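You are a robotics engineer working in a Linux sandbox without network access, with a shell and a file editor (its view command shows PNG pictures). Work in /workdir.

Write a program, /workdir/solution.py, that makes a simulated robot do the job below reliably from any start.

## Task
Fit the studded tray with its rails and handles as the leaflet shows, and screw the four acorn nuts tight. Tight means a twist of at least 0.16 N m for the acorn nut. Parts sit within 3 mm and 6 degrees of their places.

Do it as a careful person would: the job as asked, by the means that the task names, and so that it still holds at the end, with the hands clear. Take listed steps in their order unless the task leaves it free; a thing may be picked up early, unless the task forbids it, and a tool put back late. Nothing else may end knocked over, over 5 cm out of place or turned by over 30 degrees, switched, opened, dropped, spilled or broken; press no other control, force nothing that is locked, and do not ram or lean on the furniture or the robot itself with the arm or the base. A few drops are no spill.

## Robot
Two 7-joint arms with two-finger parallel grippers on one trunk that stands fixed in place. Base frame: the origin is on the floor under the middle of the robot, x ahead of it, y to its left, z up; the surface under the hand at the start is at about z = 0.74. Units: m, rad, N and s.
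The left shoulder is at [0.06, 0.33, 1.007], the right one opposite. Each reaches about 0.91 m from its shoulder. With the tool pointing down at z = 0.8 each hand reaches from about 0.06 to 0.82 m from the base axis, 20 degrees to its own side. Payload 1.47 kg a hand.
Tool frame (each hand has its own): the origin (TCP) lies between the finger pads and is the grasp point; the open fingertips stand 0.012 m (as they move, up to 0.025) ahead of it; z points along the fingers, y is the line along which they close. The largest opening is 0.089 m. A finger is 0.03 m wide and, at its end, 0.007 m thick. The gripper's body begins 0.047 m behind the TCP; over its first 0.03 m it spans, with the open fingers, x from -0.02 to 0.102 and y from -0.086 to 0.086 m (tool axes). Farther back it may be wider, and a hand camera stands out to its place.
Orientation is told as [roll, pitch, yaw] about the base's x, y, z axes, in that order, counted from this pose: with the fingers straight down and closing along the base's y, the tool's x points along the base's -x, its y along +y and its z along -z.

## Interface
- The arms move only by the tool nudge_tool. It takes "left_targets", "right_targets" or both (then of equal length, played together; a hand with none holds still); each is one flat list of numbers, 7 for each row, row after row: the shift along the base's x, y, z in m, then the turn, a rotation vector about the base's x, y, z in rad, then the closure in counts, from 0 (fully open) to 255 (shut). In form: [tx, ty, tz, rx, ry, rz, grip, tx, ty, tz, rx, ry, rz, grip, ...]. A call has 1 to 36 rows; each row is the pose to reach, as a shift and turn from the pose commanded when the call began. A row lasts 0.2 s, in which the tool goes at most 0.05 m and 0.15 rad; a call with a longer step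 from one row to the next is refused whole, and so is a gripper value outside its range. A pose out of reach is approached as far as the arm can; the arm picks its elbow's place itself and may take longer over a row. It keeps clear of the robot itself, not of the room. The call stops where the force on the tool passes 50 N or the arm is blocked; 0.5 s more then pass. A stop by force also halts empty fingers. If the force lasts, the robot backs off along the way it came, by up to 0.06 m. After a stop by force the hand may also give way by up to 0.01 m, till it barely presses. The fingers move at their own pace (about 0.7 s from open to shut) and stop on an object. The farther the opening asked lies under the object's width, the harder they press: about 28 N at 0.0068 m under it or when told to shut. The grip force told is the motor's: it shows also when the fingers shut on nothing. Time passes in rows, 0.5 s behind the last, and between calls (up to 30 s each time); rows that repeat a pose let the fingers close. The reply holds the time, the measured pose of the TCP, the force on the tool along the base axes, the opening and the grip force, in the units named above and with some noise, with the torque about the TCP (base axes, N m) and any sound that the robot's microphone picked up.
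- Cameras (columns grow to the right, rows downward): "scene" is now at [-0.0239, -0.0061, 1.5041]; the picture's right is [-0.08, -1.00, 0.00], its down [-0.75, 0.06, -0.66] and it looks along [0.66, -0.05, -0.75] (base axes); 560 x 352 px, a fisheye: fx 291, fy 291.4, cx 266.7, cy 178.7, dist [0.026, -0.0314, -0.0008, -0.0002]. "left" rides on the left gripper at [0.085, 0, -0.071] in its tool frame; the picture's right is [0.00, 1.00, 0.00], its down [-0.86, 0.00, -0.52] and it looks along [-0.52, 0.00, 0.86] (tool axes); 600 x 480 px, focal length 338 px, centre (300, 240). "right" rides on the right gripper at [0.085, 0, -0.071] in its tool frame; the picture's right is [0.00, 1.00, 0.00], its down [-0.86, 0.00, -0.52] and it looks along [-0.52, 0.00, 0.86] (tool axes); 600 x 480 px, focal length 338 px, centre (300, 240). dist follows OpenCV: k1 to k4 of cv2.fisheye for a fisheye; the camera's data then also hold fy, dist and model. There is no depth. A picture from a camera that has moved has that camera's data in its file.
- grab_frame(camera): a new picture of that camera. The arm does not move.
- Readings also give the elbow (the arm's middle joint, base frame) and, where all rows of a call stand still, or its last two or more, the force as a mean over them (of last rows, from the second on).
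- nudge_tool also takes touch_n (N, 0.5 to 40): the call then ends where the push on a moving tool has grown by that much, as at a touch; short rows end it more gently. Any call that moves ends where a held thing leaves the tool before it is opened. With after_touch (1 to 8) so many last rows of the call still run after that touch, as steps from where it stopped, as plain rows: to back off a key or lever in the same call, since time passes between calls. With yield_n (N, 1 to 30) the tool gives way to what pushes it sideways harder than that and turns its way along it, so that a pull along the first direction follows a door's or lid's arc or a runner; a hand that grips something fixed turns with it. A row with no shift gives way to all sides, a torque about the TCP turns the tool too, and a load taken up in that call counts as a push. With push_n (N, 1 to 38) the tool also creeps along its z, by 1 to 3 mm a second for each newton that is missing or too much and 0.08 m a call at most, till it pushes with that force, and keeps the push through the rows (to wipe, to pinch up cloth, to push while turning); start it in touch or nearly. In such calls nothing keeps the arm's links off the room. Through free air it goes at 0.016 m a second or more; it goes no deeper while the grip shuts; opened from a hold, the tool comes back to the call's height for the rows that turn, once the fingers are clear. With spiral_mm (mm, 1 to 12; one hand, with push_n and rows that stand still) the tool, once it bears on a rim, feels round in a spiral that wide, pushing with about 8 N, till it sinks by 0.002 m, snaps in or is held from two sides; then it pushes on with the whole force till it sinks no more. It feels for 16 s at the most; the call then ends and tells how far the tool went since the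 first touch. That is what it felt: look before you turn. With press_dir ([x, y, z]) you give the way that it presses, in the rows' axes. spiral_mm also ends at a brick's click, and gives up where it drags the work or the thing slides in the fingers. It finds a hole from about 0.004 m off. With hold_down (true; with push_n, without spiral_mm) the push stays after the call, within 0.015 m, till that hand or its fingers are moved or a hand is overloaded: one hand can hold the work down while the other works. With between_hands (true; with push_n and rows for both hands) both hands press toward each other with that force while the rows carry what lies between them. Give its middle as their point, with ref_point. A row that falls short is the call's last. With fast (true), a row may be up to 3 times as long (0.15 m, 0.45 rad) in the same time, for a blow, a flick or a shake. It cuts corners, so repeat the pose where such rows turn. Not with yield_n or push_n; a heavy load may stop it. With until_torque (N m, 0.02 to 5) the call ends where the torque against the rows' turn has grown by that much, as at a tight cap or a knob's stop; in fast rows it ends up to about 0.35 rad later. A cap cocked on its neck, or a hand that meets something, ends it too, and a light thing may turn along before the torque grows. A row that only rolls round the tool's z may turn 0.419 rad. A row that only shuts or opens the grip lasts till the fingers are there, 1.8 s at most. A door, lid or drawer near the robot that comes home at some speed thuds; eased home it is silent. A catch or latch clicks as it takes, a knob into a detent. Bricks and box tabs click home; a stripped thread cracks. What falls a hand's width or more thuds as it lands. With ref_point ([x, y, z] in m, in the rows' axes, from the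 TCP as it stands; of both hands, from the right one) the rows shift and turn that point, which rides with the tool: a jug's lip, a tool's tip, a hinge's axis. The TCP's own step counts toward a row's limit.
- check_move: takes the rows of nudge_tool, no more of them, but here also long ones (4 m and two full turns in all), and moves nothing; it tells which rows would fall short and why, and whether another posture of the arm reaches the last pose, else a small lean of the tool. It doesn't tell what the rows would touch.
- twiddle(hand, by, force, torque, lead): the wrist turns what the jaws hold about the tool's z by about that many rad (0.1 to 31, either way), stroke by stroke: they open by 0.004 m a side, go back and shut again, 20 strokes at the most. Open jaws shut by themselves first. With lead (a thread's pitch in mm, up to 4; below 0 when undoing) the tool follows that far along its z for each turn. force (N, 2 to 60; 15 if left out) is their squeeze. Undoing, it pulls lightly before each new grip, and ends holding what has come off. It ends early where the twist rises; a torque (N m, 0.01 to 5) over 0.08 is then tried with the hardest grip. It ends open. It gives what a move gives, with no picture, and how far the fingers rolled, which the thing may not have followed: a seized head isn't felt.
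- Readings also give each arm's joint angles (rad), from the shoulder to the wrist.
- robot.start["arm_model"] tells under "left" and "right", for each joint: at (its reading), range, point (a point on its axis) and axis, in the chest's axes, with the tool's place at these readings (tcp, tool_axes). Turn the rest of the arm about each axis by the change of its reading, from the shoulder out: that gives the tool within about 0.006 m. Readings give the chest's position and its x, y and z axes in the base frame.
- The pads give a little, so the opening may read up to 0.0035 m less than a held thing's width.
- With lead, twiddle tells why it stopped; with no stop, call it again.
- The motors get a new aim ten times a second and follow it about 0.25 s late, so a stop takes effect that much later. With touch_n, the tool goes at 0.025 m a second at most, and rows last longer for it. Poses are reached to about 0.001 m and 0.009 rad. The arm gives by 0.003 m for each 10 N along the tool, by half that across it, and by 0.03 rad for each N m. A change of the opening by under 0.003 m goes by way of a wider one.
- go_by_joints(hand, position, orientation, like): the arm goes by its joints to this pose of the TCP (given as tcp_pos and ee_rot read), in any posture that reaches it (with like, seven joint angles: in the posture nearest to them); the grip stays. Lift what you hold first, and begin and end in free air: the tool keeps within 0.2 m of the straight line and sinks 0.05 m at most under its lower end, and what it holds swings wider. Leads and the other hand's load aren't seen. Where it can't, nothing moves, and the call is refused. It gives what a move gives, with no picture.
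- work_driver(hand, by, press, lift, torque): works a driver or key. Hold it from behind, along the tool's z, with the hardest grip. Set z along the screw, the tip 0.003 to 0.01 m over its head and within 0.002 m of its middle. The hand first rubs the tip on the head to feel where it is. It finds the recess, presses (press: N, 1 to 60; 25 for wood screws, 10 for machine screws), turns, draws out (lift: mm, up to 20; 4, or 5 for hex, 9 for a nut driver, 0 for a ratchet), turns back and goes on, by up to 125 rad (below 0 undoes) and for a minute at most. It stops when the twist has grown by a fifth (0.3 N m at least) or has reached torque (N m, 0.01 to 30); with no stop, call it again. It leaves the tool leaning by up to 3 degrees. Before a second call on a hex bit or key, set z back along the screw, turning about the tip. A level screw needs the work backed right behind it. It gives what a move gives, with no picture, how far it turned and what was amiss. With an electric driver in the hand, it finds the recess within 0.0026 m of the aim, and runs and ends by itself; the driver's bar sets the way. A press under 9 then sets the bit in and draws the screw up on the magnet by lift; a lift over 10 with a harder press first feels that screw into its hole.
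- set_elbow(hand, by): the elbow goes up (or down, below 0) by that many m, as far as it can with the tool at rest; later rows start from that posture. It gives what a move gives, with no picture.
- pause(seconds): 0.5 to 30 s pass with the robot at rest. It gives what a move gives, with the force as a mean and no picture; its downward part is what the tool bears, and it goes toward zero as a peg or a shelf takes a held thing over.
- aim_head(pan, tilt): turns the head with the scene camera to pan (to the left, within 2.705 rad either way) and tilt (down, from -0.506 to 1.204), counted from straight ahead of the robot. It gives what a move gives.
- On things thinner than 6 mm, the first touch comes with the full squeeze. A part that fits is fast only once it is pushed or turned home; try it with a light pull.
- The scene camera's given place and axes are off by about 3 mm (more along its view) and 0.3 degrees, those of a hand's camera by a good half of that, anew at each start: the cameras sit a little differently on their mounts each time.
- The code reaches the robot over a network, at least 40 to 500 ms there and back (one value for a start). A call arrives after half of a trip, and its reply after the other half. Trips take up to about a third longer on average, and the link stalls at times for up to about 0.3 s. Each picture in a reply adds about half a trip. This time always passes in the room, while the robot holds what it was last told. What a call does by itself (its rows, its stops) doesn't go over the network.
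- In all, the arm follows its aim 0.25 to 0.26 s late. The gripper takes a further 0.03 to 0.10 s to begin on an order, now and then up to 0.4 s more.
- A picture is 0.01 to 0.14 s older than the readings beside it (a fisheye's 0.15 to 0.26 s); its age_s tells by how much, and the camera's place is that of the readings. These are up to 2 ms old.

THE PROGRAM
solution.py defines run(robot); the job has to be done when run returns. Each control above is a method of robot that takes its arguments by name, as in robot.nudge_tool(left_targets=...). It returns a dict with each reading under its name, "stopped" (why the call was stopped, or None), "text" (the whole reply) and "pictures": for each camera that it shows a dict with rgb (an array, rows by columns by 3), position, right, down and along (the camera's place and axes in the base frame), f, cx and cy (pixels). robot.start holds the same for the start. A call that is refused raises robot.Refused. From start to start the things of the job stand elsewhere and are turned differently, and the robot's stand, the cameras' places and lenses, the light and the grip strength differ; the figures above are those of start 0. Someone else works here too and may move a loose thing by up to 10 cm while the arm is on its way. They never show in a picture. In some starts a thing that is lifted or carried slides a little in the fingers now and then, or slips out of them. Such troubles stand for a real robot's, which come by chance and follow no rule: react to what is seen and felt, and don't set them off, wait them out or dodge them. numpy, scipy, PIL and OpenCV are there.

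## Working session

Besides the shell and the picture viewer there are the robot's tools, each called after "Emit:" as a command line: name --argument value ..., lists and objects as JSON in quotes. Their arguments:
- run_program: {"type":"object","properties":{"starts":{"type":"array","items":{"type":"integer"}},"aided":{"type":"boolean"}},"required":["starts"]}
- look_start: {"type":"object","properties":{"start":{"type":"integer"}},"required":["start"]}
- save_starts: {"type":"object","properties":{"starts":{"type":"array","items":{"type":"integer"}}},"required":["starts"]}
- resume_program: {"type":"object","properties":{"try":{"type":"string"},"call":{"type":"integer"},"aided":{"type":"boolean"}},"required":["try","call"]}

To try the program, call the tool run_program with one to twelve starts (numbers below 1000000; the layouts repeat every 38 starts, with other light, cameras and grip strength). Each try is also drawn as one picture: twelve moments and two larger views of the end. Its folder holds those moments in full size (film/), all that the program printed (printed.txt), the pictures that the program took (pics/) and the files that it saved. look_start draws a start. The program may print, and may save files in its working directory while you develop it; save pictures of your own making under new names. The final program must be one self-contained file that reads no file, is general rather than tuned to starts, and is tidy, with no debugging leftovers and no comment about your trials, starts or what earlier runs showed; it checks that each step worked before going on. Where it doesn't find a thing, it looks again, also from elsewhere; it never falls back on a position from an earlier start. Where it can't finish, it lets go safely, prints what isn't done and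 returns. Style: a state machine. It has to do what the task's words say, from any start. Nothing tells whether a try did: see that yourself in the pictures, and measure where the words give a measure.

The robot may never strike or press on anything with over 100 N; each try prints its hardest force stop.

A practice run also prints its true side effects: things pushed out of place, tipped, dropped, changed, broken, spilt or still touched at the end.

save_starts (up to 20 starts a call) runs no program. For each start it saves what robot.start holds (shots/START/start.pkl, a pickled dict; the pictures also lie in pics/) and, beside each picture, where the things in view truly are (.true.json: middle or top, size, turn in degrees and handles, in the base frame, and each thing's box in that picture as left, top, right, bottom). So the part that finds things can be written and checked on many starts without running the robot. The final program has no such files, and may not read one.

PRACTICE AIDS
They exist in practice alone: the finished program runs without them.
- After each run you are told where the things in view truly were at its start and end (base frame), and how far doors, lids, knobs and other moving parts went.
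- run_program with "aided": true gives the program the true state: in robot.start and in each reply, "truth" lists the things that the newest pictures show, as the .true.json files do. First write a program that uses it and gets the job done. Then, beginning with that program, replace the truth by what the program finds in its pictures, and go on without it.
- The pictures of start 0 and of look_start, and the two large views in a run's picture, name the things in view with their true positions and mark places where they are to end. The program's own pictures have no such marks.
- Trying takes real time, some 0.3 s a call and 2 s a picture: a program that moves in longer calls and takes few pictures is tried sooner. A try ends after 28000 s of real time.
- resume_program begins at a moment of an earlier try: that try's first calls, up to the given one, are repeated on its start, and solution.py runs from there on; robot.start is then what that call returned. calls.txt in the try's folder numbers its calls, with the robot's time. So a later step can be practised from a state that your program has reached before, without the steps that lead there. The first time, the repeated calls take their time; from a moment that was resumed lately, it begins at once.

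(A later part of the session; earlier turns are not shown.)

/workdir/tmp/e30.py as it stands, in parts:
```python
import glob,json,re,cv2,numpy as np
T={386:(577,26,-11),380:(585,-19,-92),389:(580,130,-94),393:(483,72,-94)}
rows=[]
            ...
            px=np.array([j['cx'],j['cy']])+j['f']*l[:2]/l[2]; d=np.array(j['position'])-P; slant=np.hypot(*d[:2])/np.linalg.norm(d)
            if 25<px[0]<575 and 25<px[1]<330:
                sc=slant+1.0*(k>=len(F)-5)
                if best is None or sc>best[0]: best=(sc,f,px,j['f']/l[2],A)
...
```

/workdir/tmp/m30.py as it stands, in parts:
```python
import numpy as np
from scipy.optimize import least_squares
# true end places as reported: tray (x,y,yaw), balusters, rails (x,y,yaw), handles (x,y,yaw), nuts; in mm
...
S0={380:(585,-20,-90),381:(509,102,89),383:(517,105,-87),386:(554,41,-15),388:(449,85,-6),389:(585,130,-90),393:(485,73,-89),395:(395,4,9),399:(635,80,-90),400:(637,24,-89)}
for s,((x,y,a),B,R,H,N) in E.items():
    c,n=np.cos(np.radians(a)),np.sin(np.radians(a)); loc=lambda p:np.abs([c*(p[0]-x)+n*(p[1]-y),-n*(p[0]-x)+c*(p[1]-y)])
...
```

Emit:
run_program --starts '[390,392,394,402,406,409,410,412,415,416]'

```text
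start 390: the program ran to its end; ended at 1849 s after 1035 calls; force stops 0; side effects: none; picture: runs/031_start390/film.png
truly, at the start (base frame, m): studded tray middle [0.493, -0.047, 0.784], turned -94.0 degrees; brass baluster middle [0.501, 0.259, 0.766], turned 17.0 degrees; brass baluster middle [0.419, 0.353, 0.754], turned -138.0 degrees; brass baluster middle [0.359, 0.188, 0.754], turned -46.0 degrees; brass baluster middle [0.427, 0.146, 0.766], turned -32.0 degrees; side rail middle [0.683, 0.03, 0.764], turned -90.0 degrees; arched handle middle [0.486, 0.197, 0.777], turned 179.0 degrees; side rail middle [0.727, 0.03, 0.764], turned -90.0 degrees; arched handle middle [0.709, -0.276, 0.748], turned -163.0 degrees; acorn nut middle [0.363, 0.053, 0.755], turned 54.0 degrees; acorn nut middle [0.439, -0.306, 0.755], turned 177.0 degrees; acorn nut middle [0.366, -0.298, 0.755], turned 148.0 degrees; acorn nut middle [0.506, -0.322, 0.755], turned 160.0 degrees; tumbler middle [0.625, -0.332, 0.769], turned -90.0 degrees; green work board middle [0.565, 0.03, 0.75], turned -90.0 degrees; tumbler middle [0.625, -0.413, 0.769], turned -90.0 degrees
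truly, at the end (base frame, m): studded tray middle [0.492, -0.045, 0.784], turned -97.0 degrees; brass baluster middle [0.579, 0.065, 0.777], turned 11.0 degrees; brass baluster middle [0.435, 0.083, 0.777], turned 125.0 degrees; brass baluster middle [0.406, -0.154, 0.777], turned 105.0 degrees; brass baluster middle [0.548, -0.172, 0.777], turned -174.0 degrees; side rail middle [0.563, -0.054, 0.795], turned 83.0 degrees; arched handle middle [0.507, 0.074, 0.824], turned -7.0 degrees; side rail middle [0.421, -0.036, 0.795], turned -97.0 degrees; arched handle middle [0.477, -0.164, 0.824], turned -7.0 degrees; acorn nut middle [0.548, -0.173, 0.822], turned -137.0 degrees; acorn nut middle [0.405, -0.155, 0.822], turned -176.0 degrees; acorn nut middle [0.435, 0.083, 0.822], turned -114.0 degrees; acorn nut middle [0.578, 0.065, 0.822], turned 124.0 degrees; brown carton left bottom flap middle [0.438, -0.64, 0.748], turned to 0.0 degrees (shut 90.0, open 0.0); brown carton left wall middle [0.515, -0.64, 0.748], turned to 2.0 degrees (shut 90.0, open 0.0); brown carton front bottom flap middle [0.434, -0.67, 0.742], turned to 0.0 degrees (shut 90.0, open 0.0)
truly, parts that move: brown carton left bottom flap turns from 90 (shut) to 0 (open) degrees: 0 at the start, 0 to 0 on the way, 0 at the end; brown carton left wall turns from 90 (shut) to 0 (open) degrees: 2 at the start, 2 to 2 on the way, 2 at the end; brown carton front bottom flap turns from 90 (shut) to 0 (open) degrees: 0 at the start, 0 to 0 on the way, 0 at the end
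tighten: the nut withstands 0.23 N m
tighten: the nut withstands 0.24 N m
tighten: the nut withstands 0.25 N m
tighten: the nut withstands 0.24 N m
The tray is done.

start 392: the program ran to its end; ended at 1895 s after 1123 calls; force stops 0; side effects: none; picture: runs/031_start392/film.png
truly, at the start (base frame, m): studded tray middle [0.442, -0.075, 0.784], turned -124.0 degrees; brass baluster middle [0.676, 0.174, 0.766], turned 29.0 degrees; brass baluster middle [0.355, 0.121, 0.766], turned 153.0 degrees; brass baluster middle [0.403, 0.174, 0.766], turned -40.0 degrees; brass baluster middle [0.36, 0.258, 0.754], turned 57.0 degrees; side rail middle [0.633, -0.07, 0.764], turned -90.0 degrees; arched handle middle [0.485, 0.12, 0.777], turned 0.0 degrees; side rail middle [0.677, -0.07, 0.764], turned -90.0 degrees; arched handle middle [0.427, -0.36, 0.772], turned -79.0 degrees; acorn nut middle [0.68, -0.243, 0.767], turned 47.0 degrees; acorn nut middle [0.354, -0.414, 0.755], turned -168.0 degrees; acorn nut middle [0.593, -0.404, 0.752], turned 156.0 degrees; acorn nut middle [0.339, -0.278, 0.767], turned 7.0 degrees; green work board middle [0.515, -0.07, 0.75], turned -90.0 degrees; tumbler middle [0.575, -0.432, 0.769], turned -90.0 degrees; tumbler middle [0.575, -0.513, 0.769], turned -90.0 degrees
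truly, at the end (base frame, m): studded tray middle [0.473, -0.064, 0.784], turned -124.0 degrees; brass baluster middle [0.599, -0.004, 0.777], turned 85.0 degrees; brass baluster middle [0.465, -0.203, 0.777], turned -46.0 degrees; brass baluster middle [0.346, -0.122, 0.777], turned -142.0 degrees; brass baluster middle [0.48, 0.077, 0.777], turned -22.0 degrees; side rail middle [0.532, -0.104, 0.795], turned -124.0 degrees; arched handle middle [0.406, -0.163, 0.824], turned 146.0 degrees; side rail middle [0.414, -0.023, 0.795], turned 56.0 degrees; arched handle middle [0.539, 0.036, 0.824], turned 146.0 degrees; acorn nut middle [0.48, 0.076, 0.822], turned -159.0 degrees; acorn nut middle [0.599, -0.004, 0.822], turned 88.0 degrees; acorn nut middle [0.346, -0.123, 0.822], turned 61.0 degrees; acorn nut middle [0.465, -0.203, 0.822], turned 38.0 degrees; tumbler middle [0.575, -0.513, 0.769], turned -90.0 degrees; tumbler middle [0.575, -0.594, 0.769], turned -90.0 degrees; tumbler middle [0.574, -0.433, 0.769], turned -90.0 degrees
tighten: the nut withstands 0.27 N m
tighten: the nut withstands 0.29 N m
tighten: the nut withstands 0.29 N m
tighten: the nut withstands 0.33 N m
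The tray is done.

start 394: the program ran to its end; ended at 1890 s after 1043 calls; force stops 0; side effects: none; picture: runs/031_start394/film.png
truly, at the start (base frame, m): studded tray middle [0.58, -0.072, 0.784], turned -108.0 degrees; brass baluster middle [0.74, 0.137, 0.766], turned -175.0 degrees; brass baluster middle [0.736, -0.099, 0.766], turned -16.0 degrees; brass baluster middle [0.542, 0.222, 0.766], turned -129.0 degrees; brass baluster middle [0.516, 0.146, 0.766], turned -164.0 degrees; side rail middle [0.783, -0.07, 0.764], turned -90.0 degrees; arched handle middle [0.635, 0.12, 0.777], turned 0.0 degrees; side rail middle [0.827, -0.07, 0.764], turned -90.0 degrees; arched handle middle [0.635, -0.26, 0.777], turned 0.0 degrees; acorn nut middle [0.577, -0.314, 0.767], turned -78.0 degrees; acorn nut middle [0.616, -0.423, 0.755], turned -2.0 degrees; acorn nut middle [0.49, -0.405, 0.752], turned 0.0 degrees; acorn nut middle [0.716, -0.306, 0.767], turned 77.0 degrees; green work board middle [0.665, -0.07, 0.75], turned -90.0 degrees
truly, at the end (base frame, m): studded tray middle [0.595, -0.067, 0.784], turned -109.0 degrees; brass baluster middle [0.701, 0.024, 0.777], turned 129.0 degrees; brass baluster middle [0.624, -0.204, 0.777], turned -118.0 degrees; brass baluster middle [0.564, 0.07, 0.777], turned 94.0 degrees; brass baluster middle [0.488, -0.158, 0.777], turned 103.0 degrees; side rail middle [0.663, -0.089, 0.795], turned 71.0 degrees; arched handle middle [0.632, 0.047, 0.824], turned -19.0 degrees; side rail middle [0.526, -0.044, 0.795], turned -109.0 degrees; arched handle middle [0.557, -0.181, 0.824], turned -19.0 degrees; acorn nut middle [0.564, 0.07, 0.822], turned 120.0 degrees; acorn nut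 middle [0.701, 0.024, 0.822], turned 49.0 degrees; acorn nut middle [0.488, -0.158, 0.822], turned 115.0 degrees; acorn nut middle [0.625, -0.203, 0.822], turned 51.0 degrees; wing nut middle [0.503, 0.675, 0.753], turned -90.0 degrees; brown carton left bottom flap middle [0.538, -0.74, 0.748], turned to 0.0 degrees (shut 90.0, open 0.0); clamp strap middle [0.503, 0.77, 0.746], turned -90.0 degrees
truly, parts that move: brown carton left bottom flap turns from 90 (shut) to 0 (open) degrees: 0 at the start, 0 to 0 on the way, 0 at the end; brown carton front bottom flap turns from 90 (shut) to 0 (open) degrees: 0 at the start, 0 to 0 on the way, 0 at the end; brown carton left wall turns from 90 (shut) to 0 (open) degrees: 2 at the start, 2 to 2 on the way, 2 at the end
tighten: the nut withstands 0.28 N m
tighten: the nut withstands 0.26 N m
tighten: the nut withstands 0.30 N m
tighten: the nut withstands 0.27 N m
The tray is done.

start 402: the program ran to its end; ended at 1981 s after 988 calls; force stops 0; side effects: none; picture: runs/031_start402/film.png
truly, at the start (base frame, m): studded tray middle [0.635, -0.07, 0.784], turned -90.0 degrees; brass baluster middle [0.459, 0.048, 0.749], turned -91.0 degrees; brass baluster middle [0.824, 0.138, 0.766], turned 9.0 degrees; brass baluster middle [0.46, 0.093, 0.749], turned -90.0 degrees; brass baluster middle [0.603, 0.257, 0.754], turned 9.0 degrees; side rail middle [0.783, -0.07, 0.764], turned -90.0 degrees; arched handle middle [0.539, 0.147, 0.776], turned -177.0 degrees; side rail middle [0.827, -0.07, 0.764], turned -90.0 degrees; arched handle middle [0.597, -0.335, 0.772], turned 71.0 degrees; acorn nut middle [0.46, -0.217, 0.752], turned 90.0 degrees; acorn nut middle [0.501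, -0.057, 0.767], turned 104.0 degrees; acorn nut middle [0.493, -0.321, 0.767], turned -85.0 degrees; acorn nut middle [0.533, -0.394, 0.755], turned 100.0 degrees
truly, at the end (base frame, m): studded tray middle [0.634, -0.072, 0.784], turned -95.0 degrees; brass baluster middle [0.571, 0.052, 0.777], turned 75.0 degrees; brass baluster middle [0.696, -0.197, 0.777], turned -83.0 degrees; brass baluster middle [0.715, 0.041, 0.777], turned 79.0 degrees; side rail middle [0.562, -0.067, 0.795], turned 85.0 degrees; arched handle middle [0.625, -0.192, 0.824], turned -5.0 degrees; side rail middle [0.706, -0.078, 0.795], turned 85.0 degrees; arched handle middle [0.643, 0.047, 0.824], turned 175.0 degrees; acorn nut middle [0.572, 0.053, 0.822], turned 42.0 degrees; acorn nut middle [0.552, -0.186, 0.822], turned -65.0 degrees; acorn nut middle [0.715, 0.041, 0.822], turned -93.0 degrees; wing nut middle [0.503, 0.675, 0.753], turned -90.0 degrees; brown carton left bottom flap middle [0.538, -0.74, 0.748], turned to 0.0 degrees (shut 90.0, open 0.0); clamp strap middle [0.503, 0.77, 0.746], turned -90.0 degrees; brown carton front bottom flap middle [0.534, -0.77, 0.742], turned to 0.0 degrees (shut 90.0, open 0.0); brown carton left wall middle [0.615, -0.74, 0.748], turned to 2.0 degrees (shut 90.0, open 0.0)
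truly, parts that move: brown carton left bottom flap turns from 90 (shut) to 0 (open) degrees: 0 at the start, 0 to 0 on the way, 0 at the end; brown carton front bottom flap turns from 90 (shut) to 0 (open) degrees: 0 at the start, 0 to 0 on the way, 0 at the end; brown carton left wall turns from 90 (shut) to 0 (open) degrees: 2 at the start, 2 to 2 on the way, 2 at the end
tighten: the nut withstands 0.28 N m
tighten: the nut withstands 0.25 N m
tighten: the nut withstands 0.34 N m
tighten: the nut withstands 0.28 N m
The tray is done.

start 406: the program ran to its end; ended at 2051 s after 999 calls; force stops 0; side effects: none; picture: runs/031_start406/film.png
truly, at the start (base frame, m): studded tray middle [0.373, 0.034, 0.784], turned 73.0 degrees; brass baluster middle [0.316, 0.325, 0.766], turned 4.0 degrees; brass baluster middle [0.399, 0.316, 0.766], turned 38.0 degrees; brass baluster middle [0.548, 0.142, 0.766], turned 57.0 degrees; brass baluster middle [0.633, 0.238, 0.766], turned 12.0 degrees; side rail middle [0.583, 0.03, 0.764], turned -90.0 degrees; arched handle middle [0.435, 0.22, 0.777], turned 0.0 degrees; side rail middle [0.627, 0.03, 0.764], turned -90.0 degrees; arched handle middle [0.435, -0.16, 0.777], turned 0.0 degrees; acorn nut middle [0.554, -0.252, 0.767], turned 109.0 degrees; acorn nut middle [0.385, -0.283, 0.755], turned -45.0 degrees; acorn nut middle [0.444, -0.253, 0.767], turned -123.0 degrees; acorn nut middle [0.577, -0.161, 0.767], turned 108.0 degrees; tumbler middle [0.525, -0.332, 0.769], turned -90.0 degrees; green work board middle [0.465, 0.03, 0.75], turned -90.0 degrees; tumbler middle [0.606, -0.332, 0.769], turned -90.0 degrees
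truly, at the end (base frame, m): studded tray middle [0.398, 0.047, 0.784], turned 69.0 degrees; brass baluster middle [0.372, 0.185, 0.777], turned -31.0 degrees; brass baluster middle [0.424, -0.09, 0.777], turned -111.0 degrees; brass baluster middle [0.288, -0.04, 0.777], turned 121.0 degrees; brass baluster middle [0.507, 0.135, 0.777], turned -52.0 degrees; side rail middle [0.331, 0.073, 0.795], turned 69.0 degrees; arched handle middle [0.441, 0.16, 0.824], turned -21.0 degrees; side rail middle [0.466, 0.022, 0.795], turned 69.0 degrees; arched handle middle [0.356, -0.065, 0.824], turned 159.0 degrees; acorn nut middle [0.507, 0.134, 0.822], turned 160.0 degrees; acorn nut middle [0.372, 0.185, 0.822], turned -7.0 degrees; acorn nut middle [0.288, -0.04, 0.822], turned 95.0 degrees; acorn nut middle [0.423, -0.091, 0.822], turned 145.0 degrees; tumbler middle [0.525, -0.494, 0.769], turned -90.0 degrees; shipping label middle [0.643, -0.62, 0.815], turned -90.0 degrees; brown carton left top flap middle [0.493, -0.64, 0.748], turned to 0.0 degrees (shut 90.0, open 0.0)
truly, parts that move: brown carton left top flap turns from 90 (shut) to 0 (open) degrees: 0 at the start, 0 to 0 on the way, 0 at the end; brown carton left wall turns from 90 (shut) to 0 (open) degrees: 2 at the start, 2 to 2 on the way, 2 at the end
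tighten: the nut withstands 0.35 N m
tighten: the nut withstands 0.33 N m
tighten: the nut withstands 0.25 N m
tighten: the nut withstands 0.27 N m
The tray is done.

start 409: the program ran to its end; ended at 1851 s after 1060 calls; force stops 0; side effects: none; picture: runs/031_start409/film.png
truly, at the start (base frame, m): studded tray middle [0.495, -0.005, 0.784], turned 92.0 degrees; brass baluster middle [0.325, 0.291, 0.749], turned -121.0 degrees; brass baluster middle [0.32, 0.085, 0.754], turned 97.0 degrees; brass baluster middle [0.421, 0.302, 0.754], turned -169.0 degrees; brass baluster middle [0.455, 0.208, 0.766], turned 119.0 degrees; side rail middle [0.633, -0.02, 0.764], turned -90.0 degrees; arched handle middle [0.485, 0.17, 0.777], turned 0.0 degrees; side rail middle [0.677, -0.02, 0.764], turned -90.0 degrees; arched handle middle [0.485, -0.21, 0.777], turned 0.0 degrees; acorn nut middle [0.347, -0.141, 0.767], turned 69.0 degrees; acorn nut middle [0.601, -0.297, 0.767], turned 86.0 degrees; acorn nut middle [0.393, -0.333, 0.755], turned -10.0 degrees; acorn nut middle [0.484, -0.332, 0.755], turned 101.0 degrees; green work board middle [0.515, -0.02, 0.75], turned -90.0 degrees
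truly, at the end (base frame, m): studded tray middle [0.494, -0.009, 0.784], turned 88.0 degrees; brass baluster middle [0.562, -0.132, 0.777], turned -160.0 degrees; brass baluster middle [0.57, 0.109, 0.777], turned -174.0 degrees; brass baluster middle [0.418, -0.128, 0.777], turned 174.0 degrees; brass baluster middle [0.426, 0.112, 0.777], turned 155.0 degrees; side rail middle [0.566, -0.011, 0.795], turned -92.0 degrees; arched handle middle [0.498, 0.11, 0.824], turned 178.0 degrees; side rail middle [0.422, -0.007, 0.795], turned 88.0 degrees; arched handle middle [0.491, -0.128, 0.824], turned -2.0 degrees; acorn nut middle [0.562, -0.131, 0.822], turned 78.0 degrees; acorn nut middle [0.425, 0.113, 0.822], turned 72.0 degrees; acorn nut middle [0.569, 0.109, 0.822], turned -104.0 degrees; acorn nut middle [0.418, -0.127, 0.822], turned -173.0 degrees; tumbler middle [0.575, -0.544, 0.769], turned -90.0 degrees; tumbler middle [0.575, -0.463, 0.769], turned -90.0 degrees; brown carton left wall middle [0.465, -0.69, 0.748], turned to 2.0 degrees (shut 90.0, open 0.0)
truly, parts that move: brown carton left wall turns from 90 (shut) to 0 (open) degrees: 2 at the start, 2 to 2 on the way, 2 at the end
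pick: the baluster has moved
inspect: the baluster is not where it was
tighten: the nut withstands 0.27 N m
tighten: the nut withstands 0.20 N m
tighten: the nut withstands 0.21 N m
tighten: the nut withstands 0.19 N m
The tray is done.

start 410: the program ran to its end; ended at 1957 s after 1063 calls; force stops 0; side effects: none; picture: runs/031_start410/film.png
truly, at the start (base frame, m): studded tray middle [0.535, 0.08, 0.784], turned -90.0 degrees; brass baluster middle [0.365, 0.306, 0.749], turned -90.0 degrees; brass baluster middle [0.661, 0.323, 0.766], turned -7.0 degrees; brass baluster middle [0.432, 0.263, 0.766], turned -166.0 degrees; brass baluster middle [0.357, 0.343, 0.754], turned 39.0 degrees; side rail middle [0.683, 0.08, 0.764], turned -90.0 degrees; arched handle middle [0.401, 0.086, 0.777], turned -90.0 degrees; side rail middle [0.727, 0.08, 0.764], turned -90.0 degrees; arched handle middle [0.45, -0.125, 0.777], turned -8.0 degrees; acorn nut middle [0.401, -0.196, 0.767], turned -25.0 degrees; acorn nut middle [0.518, -0.272, 0.752], turned 8.0 degrees; acorn nut middle [0.67, -0.084, 0.767], turned 24.0 degrees; acorn nut middle [0.715, -0.198, 0.767], turned 50.0 degrees; tumbler middle [0.625, -0.282, 0.769], turned -90.0 degrees; tumbler middle [0.625, -0.363, 0.769], turned -90.0 degrees; green work board middle [0.565, 0.08, 0.75], turned -90.0 degrees
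truly, at the end (base frame, m): studded tray middle [0.528, 0.088, 0.784], turned -95.0 degrees; brass baluster middle [0.588, -0.039, 0.777], turned 119.0 degrees; brass baluster middle [0.61, 0.2, 0.777], turned 50.0 degrees; brass baluster middle [0.468, 0.214, 0.777], turned 61.0 degrees; brass baluster middle [0.446, -0.025, 0.777], turned -27.0 degrees; side rail middle [0.6, 0.08, 0.795], turned 85.0 degrees; arched handle middle [0.518, -0.032, 0.824], turned 175.0 degrees; side rail middle [0.457, 0.094, 0.795], turned -95.0 degrees; arched handle middle [0.539, 0.207, 0.824], turned -5.0 degrees; acorn nut middle [0.611, 0.2, 0.822], turned 49.0 degrees; acorn nut middle [0.445, -0.025, 0.822], turned 60.0 degrees; acorn nut middle [0.589, -0.039, 0.822], turned -19.0 degrees; acorn nut middle [0.467, 0.214, 0.822], turned -53.0 degrees; brown carton left bottom flap middle [0.438, -0.59, 0.748], turned to 0.0 degrees (shut 90.0, open 0.0); brown carton left wall middle [0.515, -0.59, 0.748], turned to 2.0 degrees (shut 90.0, open 0.0); brown carton front bottom flap middle [0.434, -0.62, 0.742], turned to 0.0 degrees (shut 90.0, open 0.0)
truly, parts that move: brown carton left bottom flap turns from 90 (shut) to 0 (open) degrees: 0 at the start, 0 to 0 on the way, 0 at the end; brown carton left wall turns from 90 (shut) to 0 (open) degrees: 2 at the start, 2 to 2 on the way, 2 at the end; brown carton front bottom flap turns from 90 (shut) to 0 (open) degrees: 0 at the start, 0 to 0 on the way, 0 at the end; brown carton left top flap turns from 90 (shut) to 0 (open) degrees: 0 at the start, 0 to 0 on the way, 0 at the end
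carry: the baluster has left the fingers
tighten: the nut withstands 0.29 N m
tighten: the nut withstands 0.31 N m
tighten: the nut withstands 0.34 N m
tighten: the nut withstands 0.25 N m
The tray is done.

start 412: the program ran to its end; ended at 1694 s after 1002 calls; force stops 0; side effects: none; picture: runs/031_start412/film.png
truly, at the start (base frame, m): studded tray middle [0.435, 0.08, 0.784], turned -90.0 degrees; brass baluster middle [0.32, 0.185, 0.766], turned -94.0 degrees; brass baluster middle [0.666, 0.261, 0.749], turned -90.0 degrees; brass baluster middle [0.259, 0.382, 0.754], turned -87.0 degrees; brass baluster middle [0.34, 0.304, 0.766], turned -11.0 degrees; side rail middle [0.583, 0.08, 0.764], turned -90.0 degrees; arched handle middle [0.435, 0.27, 0.777], turned 0.0 degrees; side rail middle [0.627, 0.08, 0.764], turned -90.0 degrees; arched handle middle [0.418, -0.148, 0.777], turned 33.0 degrees; acorn nut middle [0.317, 0.041, 0.767], turned -65.0 degrees; acorn nut middle [0.497, -0.233, 0.755], turned -6.0 degrees; acorn nut middle [0.3, -0.028, 0.767], turned 29.0 degrees; acorn nut middle [0.374, -0.242, 0.755], turned -106.0 degrees; tumbler middle [0.525, -0.282, 0.769], turned -90.0 degrees; tumbler middle [0.606, -0.282, 0.769], turned -90.0 degrees; green work board middle [0.465, 0.08, 0.75], turned -90.0 degrees
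truly, at the end (base frame, m): studded tray middle [0.433, 0.08, 0.784], turned -93.0 degrees; brass baluster middle [0.355, -0.037, 0.777], turned -97.0 degrees; brass baluster middle [0.367, 0.203, 0.777], turned -134.0 degrees; brass baluster middle [0.5, -0.043, 0.777], turned 136.0 degrees; side rail middle [0.361, 0.084, 0.795], turned -93.0 degrees; arched handle middle [0.427, -0.04, 0.824], turned -3.0 degrees; side rail middle [0.505, 0.076, 0.795], turned 88.0 degrees; arched handle middle [0.439, 0.2, 0.824], turned 177.0 degrees; acorn nut middle [0.499, -0.043, 0.822], turned -87.0 degrees; acorn nut middle [0.51, 0.197, 0.822], turned 99.0 degrees; acorn nut middle [0.366, 0.203, 0.822], turned -37.0 degrees; acorn nut middle [0.355, -0.037, 0.822], turned -24.0 degrees; shipping label middle [0.643, -0.57, 0.815], turned -90.0 degrees; brown carton left top flap middle [0.493, -0.59, 0.748], turned to 0.0 degrees (shut 90.0, open 0.0); brown carton left wall middle [0.415, -0.59, 0.748], turned to 2.0 degrees (shut 90.0, open 0.0); tumbler middle [0.525, -0.444, 0.769], turned -90.0 degrees
truly, parts that move: brown carton left top flap turns from 90 (shut) to 0 (open) degrees: 0 at the start, 0 to 0 on the way, 0 at the end; brown carton left wall turns from 90 (shut) to 0 (open) degrees: 2 at the start, 2 to 2 on the way, 2 at the end
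tighten: the nut withstands 0.26 N m
tighten: the nut withstands 0.28 N m
tighten: the nut withstands 0.28 N m
tighten: the nut withstands 0.24 N m
The tray is done.

start 415: the program ran to its end; ended at 1778 s after 990 calls; force stops 0; side effects: none; picture: runs/031_start415/film.png
truly, at the start (base frame, m): studded tray middle [0.435, 0.08, 0.784], turned -90.0 degrees; brass baluster middle [0.313, 0.226, 0.766], turned -56.0 degrees; brass baluster middle [0.256, 0.212, 0.754], turned -100.0 degrees; brass baluster middle [0.598, 0.295, 0.766], turned -171.0 degrees; brass baluster middle [0.391, 0.279, 0.766], turned -107.0 degrees; side rail middle [0.583, 0.08, 0.764], turned -90.0 degrees; arched handle middle [0.351, 0.397, 0.772], turned -166.0 degrees; side rail middle [0.627, 0.08, 0.764], turned -90.0 degrees; arched handle middle [0.507, -0.108, 0.777], turned -173.0 degrees; acorn nut middle [0.347, -0.261, 0.755], turned 3.0 degrees; acorn nut middle [0.304, -0.238, 0.755], turned -14.0 degrees; acorn nut middle [0.407, -0.189, 0.767], turned 19.0 degrees; acorn nut middle [0.457, -0.271, 0.755], turned 44.0 degrees; green work board middle [0.465, 0.08, 0.75], turned -90.0 degrees; tumbler middle [0.525, -0.282, 0.769], turned -90.0 degrees; tumbler middle [0.606, -0.282, 0.769], turned -90.0 degrees
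truly, at the end (base frame, m): studded tray middle [0.429, 0.082, 0.784], turned -93.0 degrees; brass baluster middle [0.365, 0.206, 0.777], turned -38.0 degrees; brass baluster middle [0.509, 0.197, 0.777], turned -167.0 degrees; side rail middle [0.501, 0.078, 0.795], turned -94.0 degrees; arched handle middle [0.437, 0.201, 0.824], turned 176.0 degrees; side rail middle [0.358, 0.087, 0.795], turned -94.0 degrees; arched handle middle [0.422, -0.038, 0.824], turned -4.0 degrees; acorn nut middle [0.35, -0.033, 0.822], turned -67.0 degrees; acorn nut middle [0.365, 0.206, 0.822], turned -106.0 degrees; acorn nut middle [0.508, 0.197, 0.822], turned -49.0 degrees; acorn nut middle [0.494, -0.042, 0.822], turned 47.0 degrees; shipping label middle [0.643, -0.57, 0.815], turned -90.0 degrees; brown carton left top flap middle [0.492, -0.59, 0.748], turned to 0.0 degrees (shut 90.0, open 0.0); brown carton left wall middle [0.415, -0.59, 0.748], turned to 2.0 degrees (shut 90.0, open 0.0); tumbler middle [0.525, -0.444, 0.769], turned -90.0 degrees; brown carton front top flap middle [0.496, -0.62, 0.742], turned to 0.0 degrees (shut 90.0, open 0.0)
truly, parts that move: brown carton left top flap turns from 90 (shut) to 0 (open) degrees: 0 at the start, 0 to 0 on the way, 0 at the end; brown carton left wall turns from 90 (shut) to 0 (open) degrees: 2 at the start, 2 to 2 on the way, 2 at the end; brown carton front top flap turns from 90 (shut) to 0 (open) degrees: 0 at the start, 0 to 0 on the way, 0 at the end
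tighten: the nut withstands 0.24 N m
tighten: the nut withstands 0.23 N m
tighten: the nut withstands 0.25 N m
tighten: the nut withstands 0.23 N m
The tray is done.

start 416: the program ran to its end; ended at 2036 s after 1094 calls; force stops 0; side effects: none; picture: runs/031_start416/film.png
truly, at the start (base frame, m): studded tray middle [0.585, -0.02, 0.784], turned -90.0 degrees; brass baluster middle [0.775, 0.195, 0.766], turned -86.0 degrees; brass baluster middle [0.45, 0.301, 0.754], turned 87.0 degrees; brass baluster middle [0.473, 0.149, 0.766], turned 143.0 degrees; brass baluster middle [0.481, 0.21, 0.766], turned 145.0 degrees; side rail middle [0.733, -0.02, 0.764], turned -90.0 degrees; arched handle middle [0.609, 0.163, 0.777], turned 176.0 degrees; side rail middle [0.777, -0.02, 0.764], turned -90.0 degrees; arched handle middle [0.641, -0.235, 0.777], turned 26.0 degrees; acorn nut middle [0.408, -0.287, 0.752], turned 71.0 degrees; acorn nut middle [0.443, -0.174, 0.767], turned -155.0 degrees; acorn nut middle [0.438, -0.04, 0.767], turned 118.0 degrees; acorn nut middle [0.641, -0.38, 0.752], turned 95.0 degrees; green work board middle [0.615, -0.02, 0.75], turned -90.0 degrees; tumbler middle [0.675, -0.382, 0.769], turned -90.0 degrees
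truly, at the end (base frame, m): studded tray middle [0.582, -0.018, 0.784], turned -92.0 degrees; brass baluster middle [0.657, 0.1, 0.777], turned 3.0 degrees; brass baluster middle [0.514, 0.104, 0.777], turned 88.0 degrees; side rail middle [0.51, -0.015, 0.795], turned -92.0 degrees; arched handle middle [0.578, -0.138, 0.824], turned -2.0 degrees; side rail middle [0.654, -0.02, 0.795], turned -92.0 degrees; arched handle middle [0.585, 0.102, 0.824], turned 178.0 degrees; acorn nut middle [0.506, -0.135, 0.822], turned -110.0 degrees; acorn nut middle [0.658, 0.1, 0.822], turned -13.0 degrees; acorn nut middle [0.514, 0.105, 0.822], turned 142.0 degrees; acorn nut middle [0.65, -0.14, 0.822], turned -1.0 degrees; brown carton left bottom flap middle [0.488, -0.69, 0.748], turned to 0.0 degrees (shut 90.0, open 0.0); wing nut middle [0.453, 0.725, 0.753], turned -90.0 degrees; brown carton left wall middle [0.565, -0.69, 0.748], turned to 2.0 degrees (shut 90.0, open 0.0); brown carton front bottom flap middle [0.484, -0.72, 0.742], turned to 0.0 degrees (shut 90.0, open 0.0); tumbler middle [0.675, -0.544, 0.769], turned -90.0 degrees
truly, parts that move: brown carton left bottom flap turns from 90 (shut) to 0 (open) degrees: 0 at the start, 0 to 0 on the way, 0 at the end; brown carton left wall turns from 90 (shut) to 0 (open) degrees: 2 at the start, 2 to 2 on the way, 2 at the end; brown carton front bottom flap turns from 90 (shut) to 0 (open) degrees: 0 at the start, 0 to 0 on the way, 0 at the end
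tighten: the nut withstands 0.29 N m
tighten: the nut withstands 0.24 N m
tighten: the nut withstands 0.23 N m
tighten: the nut withstands 0.26 N m
The tray is done.
```

```bash
cd /workdir && python - <<'EOF'
s=open('tmp/m30.py').read()
data='''E={390:((492,-45,-97),[(579,65),(435,83),(406,-154),(548,-172)],[(563,-54,83),(421,-36,-97)],[(507,74,-7),(477,-164,-7)],[(548,-173),(405,-155),(435,83),(578,65)]),
392:((473,-64,-124),[(599,-4),(465,-203),(346,-122),(480,77)],[(532,-104,-124),(414,-23,56)],[(406,-163,146),(539,36,146)],[(480,76),(599,-4),(346,-123),(465,-203)]),
394:((595,-67,-109),[(701,24),(624,-204),(564,70),(488,-158)],[(663,-89,71),(526,-44,-109)],[(632,47,-19),(557,-181,-19)],[(564,70),(701,24),(488,-158),(625,-203)]),
402:((634,-72,-95),[(571,52),(696,-197),(715,41)],[(562,-67,85),(706,-78,85)],[(625,-192,-5),(643,47,175)],[(572,53),(552,-186),(715,41)]),
406:((398,47,69),[(372,185),(424,-90),(288,-40),(507,135)],[(331,73,69),(466,22,69)],[(441,160,-21),(356,-65,159)],[(507,134),(372,185),(288,-40),(423,-91)]),
409:((494,-9,88),[(562,-132),(570,109),(418,-128),(426,112)],[(566,-11,-92),(422,-7,88)],[(498,110,178),(491,-128,-2)],[(562,-131),(425,113),(569,109),(418,-127)]),
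410:((528,88,-95),[(588,-39),(610,200),(468,214),(446,-25)],[(600,80,85),(457,94,-95)],[(518,-32,175),(539,207,-5)],[(611,200),(445,-25),(589,-39),(467,214)]),
412:((433,80,-93),[(355,-37),(367,203),(500,-43)],[(361,84,-93),(505,76,88)],[(427,-40,-3),(439,200,177)],[(499,-43),(510,197),(366,203),(355,-37)]),
415:((429,82,-93),[(365,206),(509,197)],[(501,78,-94),(358,87,-94)],[(437,201,176),(422,-38,-4)],[(350,-33),(365,206),(508,197),(494,-42)]),
416:((582,-18,-92),[(657,100),(514,104)],[(510,-15,-92),(654,-20,-92)],[(578,-138,-2),(585,102,178)],[(506,-135),(658,100),(514,105),(650,-140)])}
S0={390:(493,-47,-94),392:(442,-75,-124),394:(580,-72,-108),402:(635,-70,-90),406:(373,34,73),409:(495,-5,92),410:(535,80,-90),412:(435,80,-90),415:(435,80,-90),416:(585,-20,-90)}
'''
exec('import numpy as np\n'+data+s[s.index('for s,((x'):])
e=open('tmp/e30.py').read().replace('030_','031_').replace('e30.png','e31.png')
e=e.replace('T={386:(577,26,-11),380:(585,-19,-92),389:(580,130,-94),393:(483,72,-94)}','T={402:(634,-72,-95),412:(433,80,-93),415:(429,82,-93),416:(582,-18,-92)}').replace('[-12:]','[-24:]').replace('25<px[0]<575 and 25<px[1]<330','60<px[0]<540 and 50<px[1]<290').replace('sc=slant+1.0*(k>=len(F)-5)','sc=slant+0.1*min(k,len(F)-5)')
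exec(e)
EOF
md5sum solution.py; cmp solution.py runs/031_start402/solution.py && echo same; grep -n '#' solution.py | grep -v '# -----'; grep -n 'open(\|pickle\|truth\|DEV\|import os\|sleep' solution.py; grep -n 'print(' solution.py | cut -c1-130
```

```text
390 listed 12 of 12; worst 1.3 mm, 0 deg; tray moved 2 mm, 3 deg
392 listed 12 of 12; worst 1.3 mm, 0 deg; tray moved 33 mm, 0 deg
394 listed 12 of 12; worst 2.1 mm, 0 deg; tray moved 16 mm, 1 deg
402 listed 10 of 12; worst 2.5 mm, 0 deg; tray moved 2 mm, 5 deg
406 listed 12 of 12; worst 2.2 mm, 0 deg; tray moved 28 mm, 4 deg
409 listed 12 of 12; worst 1.6 mm, 0 deg; tray moved 4 mm, 4 deg
410 listed 12 of 12; worst 1.7 mm, 0 deg; tray moved 11 mm, 5 deg
412 listed 11 of 12; worst 1.5 mm, 1 deg; tray moved 2 mm, 3 deg
415 listed 10 of 12; worst 2.1 mm, 1 deg; tray moved 6 mm, 3 deg
416 listed 10 of 12; worst 1.3 mm, 0 deg; tray moved 4 mm, 2 deg
eff9c85307f131091ba9d356c5debe1f  solution.py
same
1179:                print(f'{state.__name__}: {trouble}')
1611:                print(f'tighten: the nut withstands {withstood:.2f} N m')
1660:        print('Not done: ' + ', '.join(f'{count} x {kind}' for kind, count in left.items()) if left else 'The tray is done.')
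```

View /workdir/tmp/e31.png

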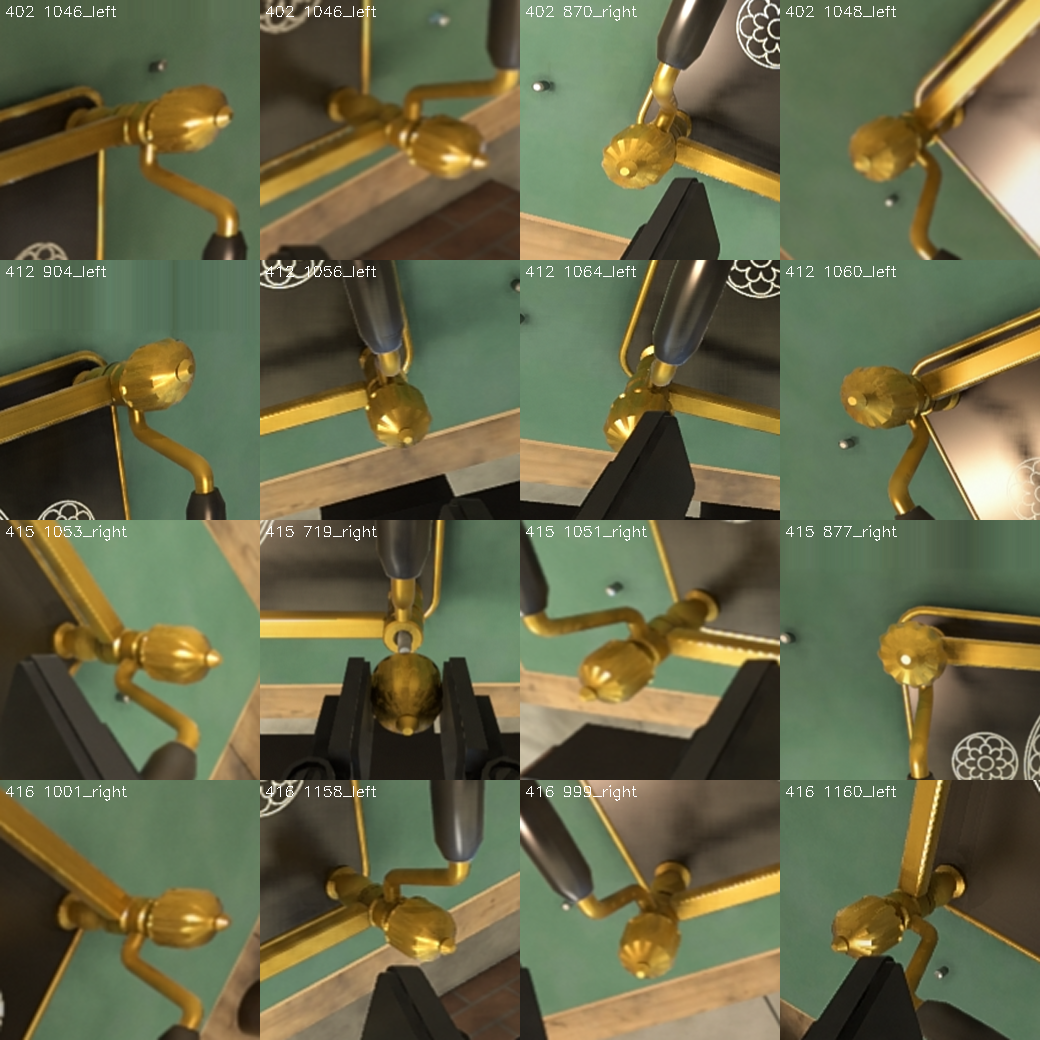

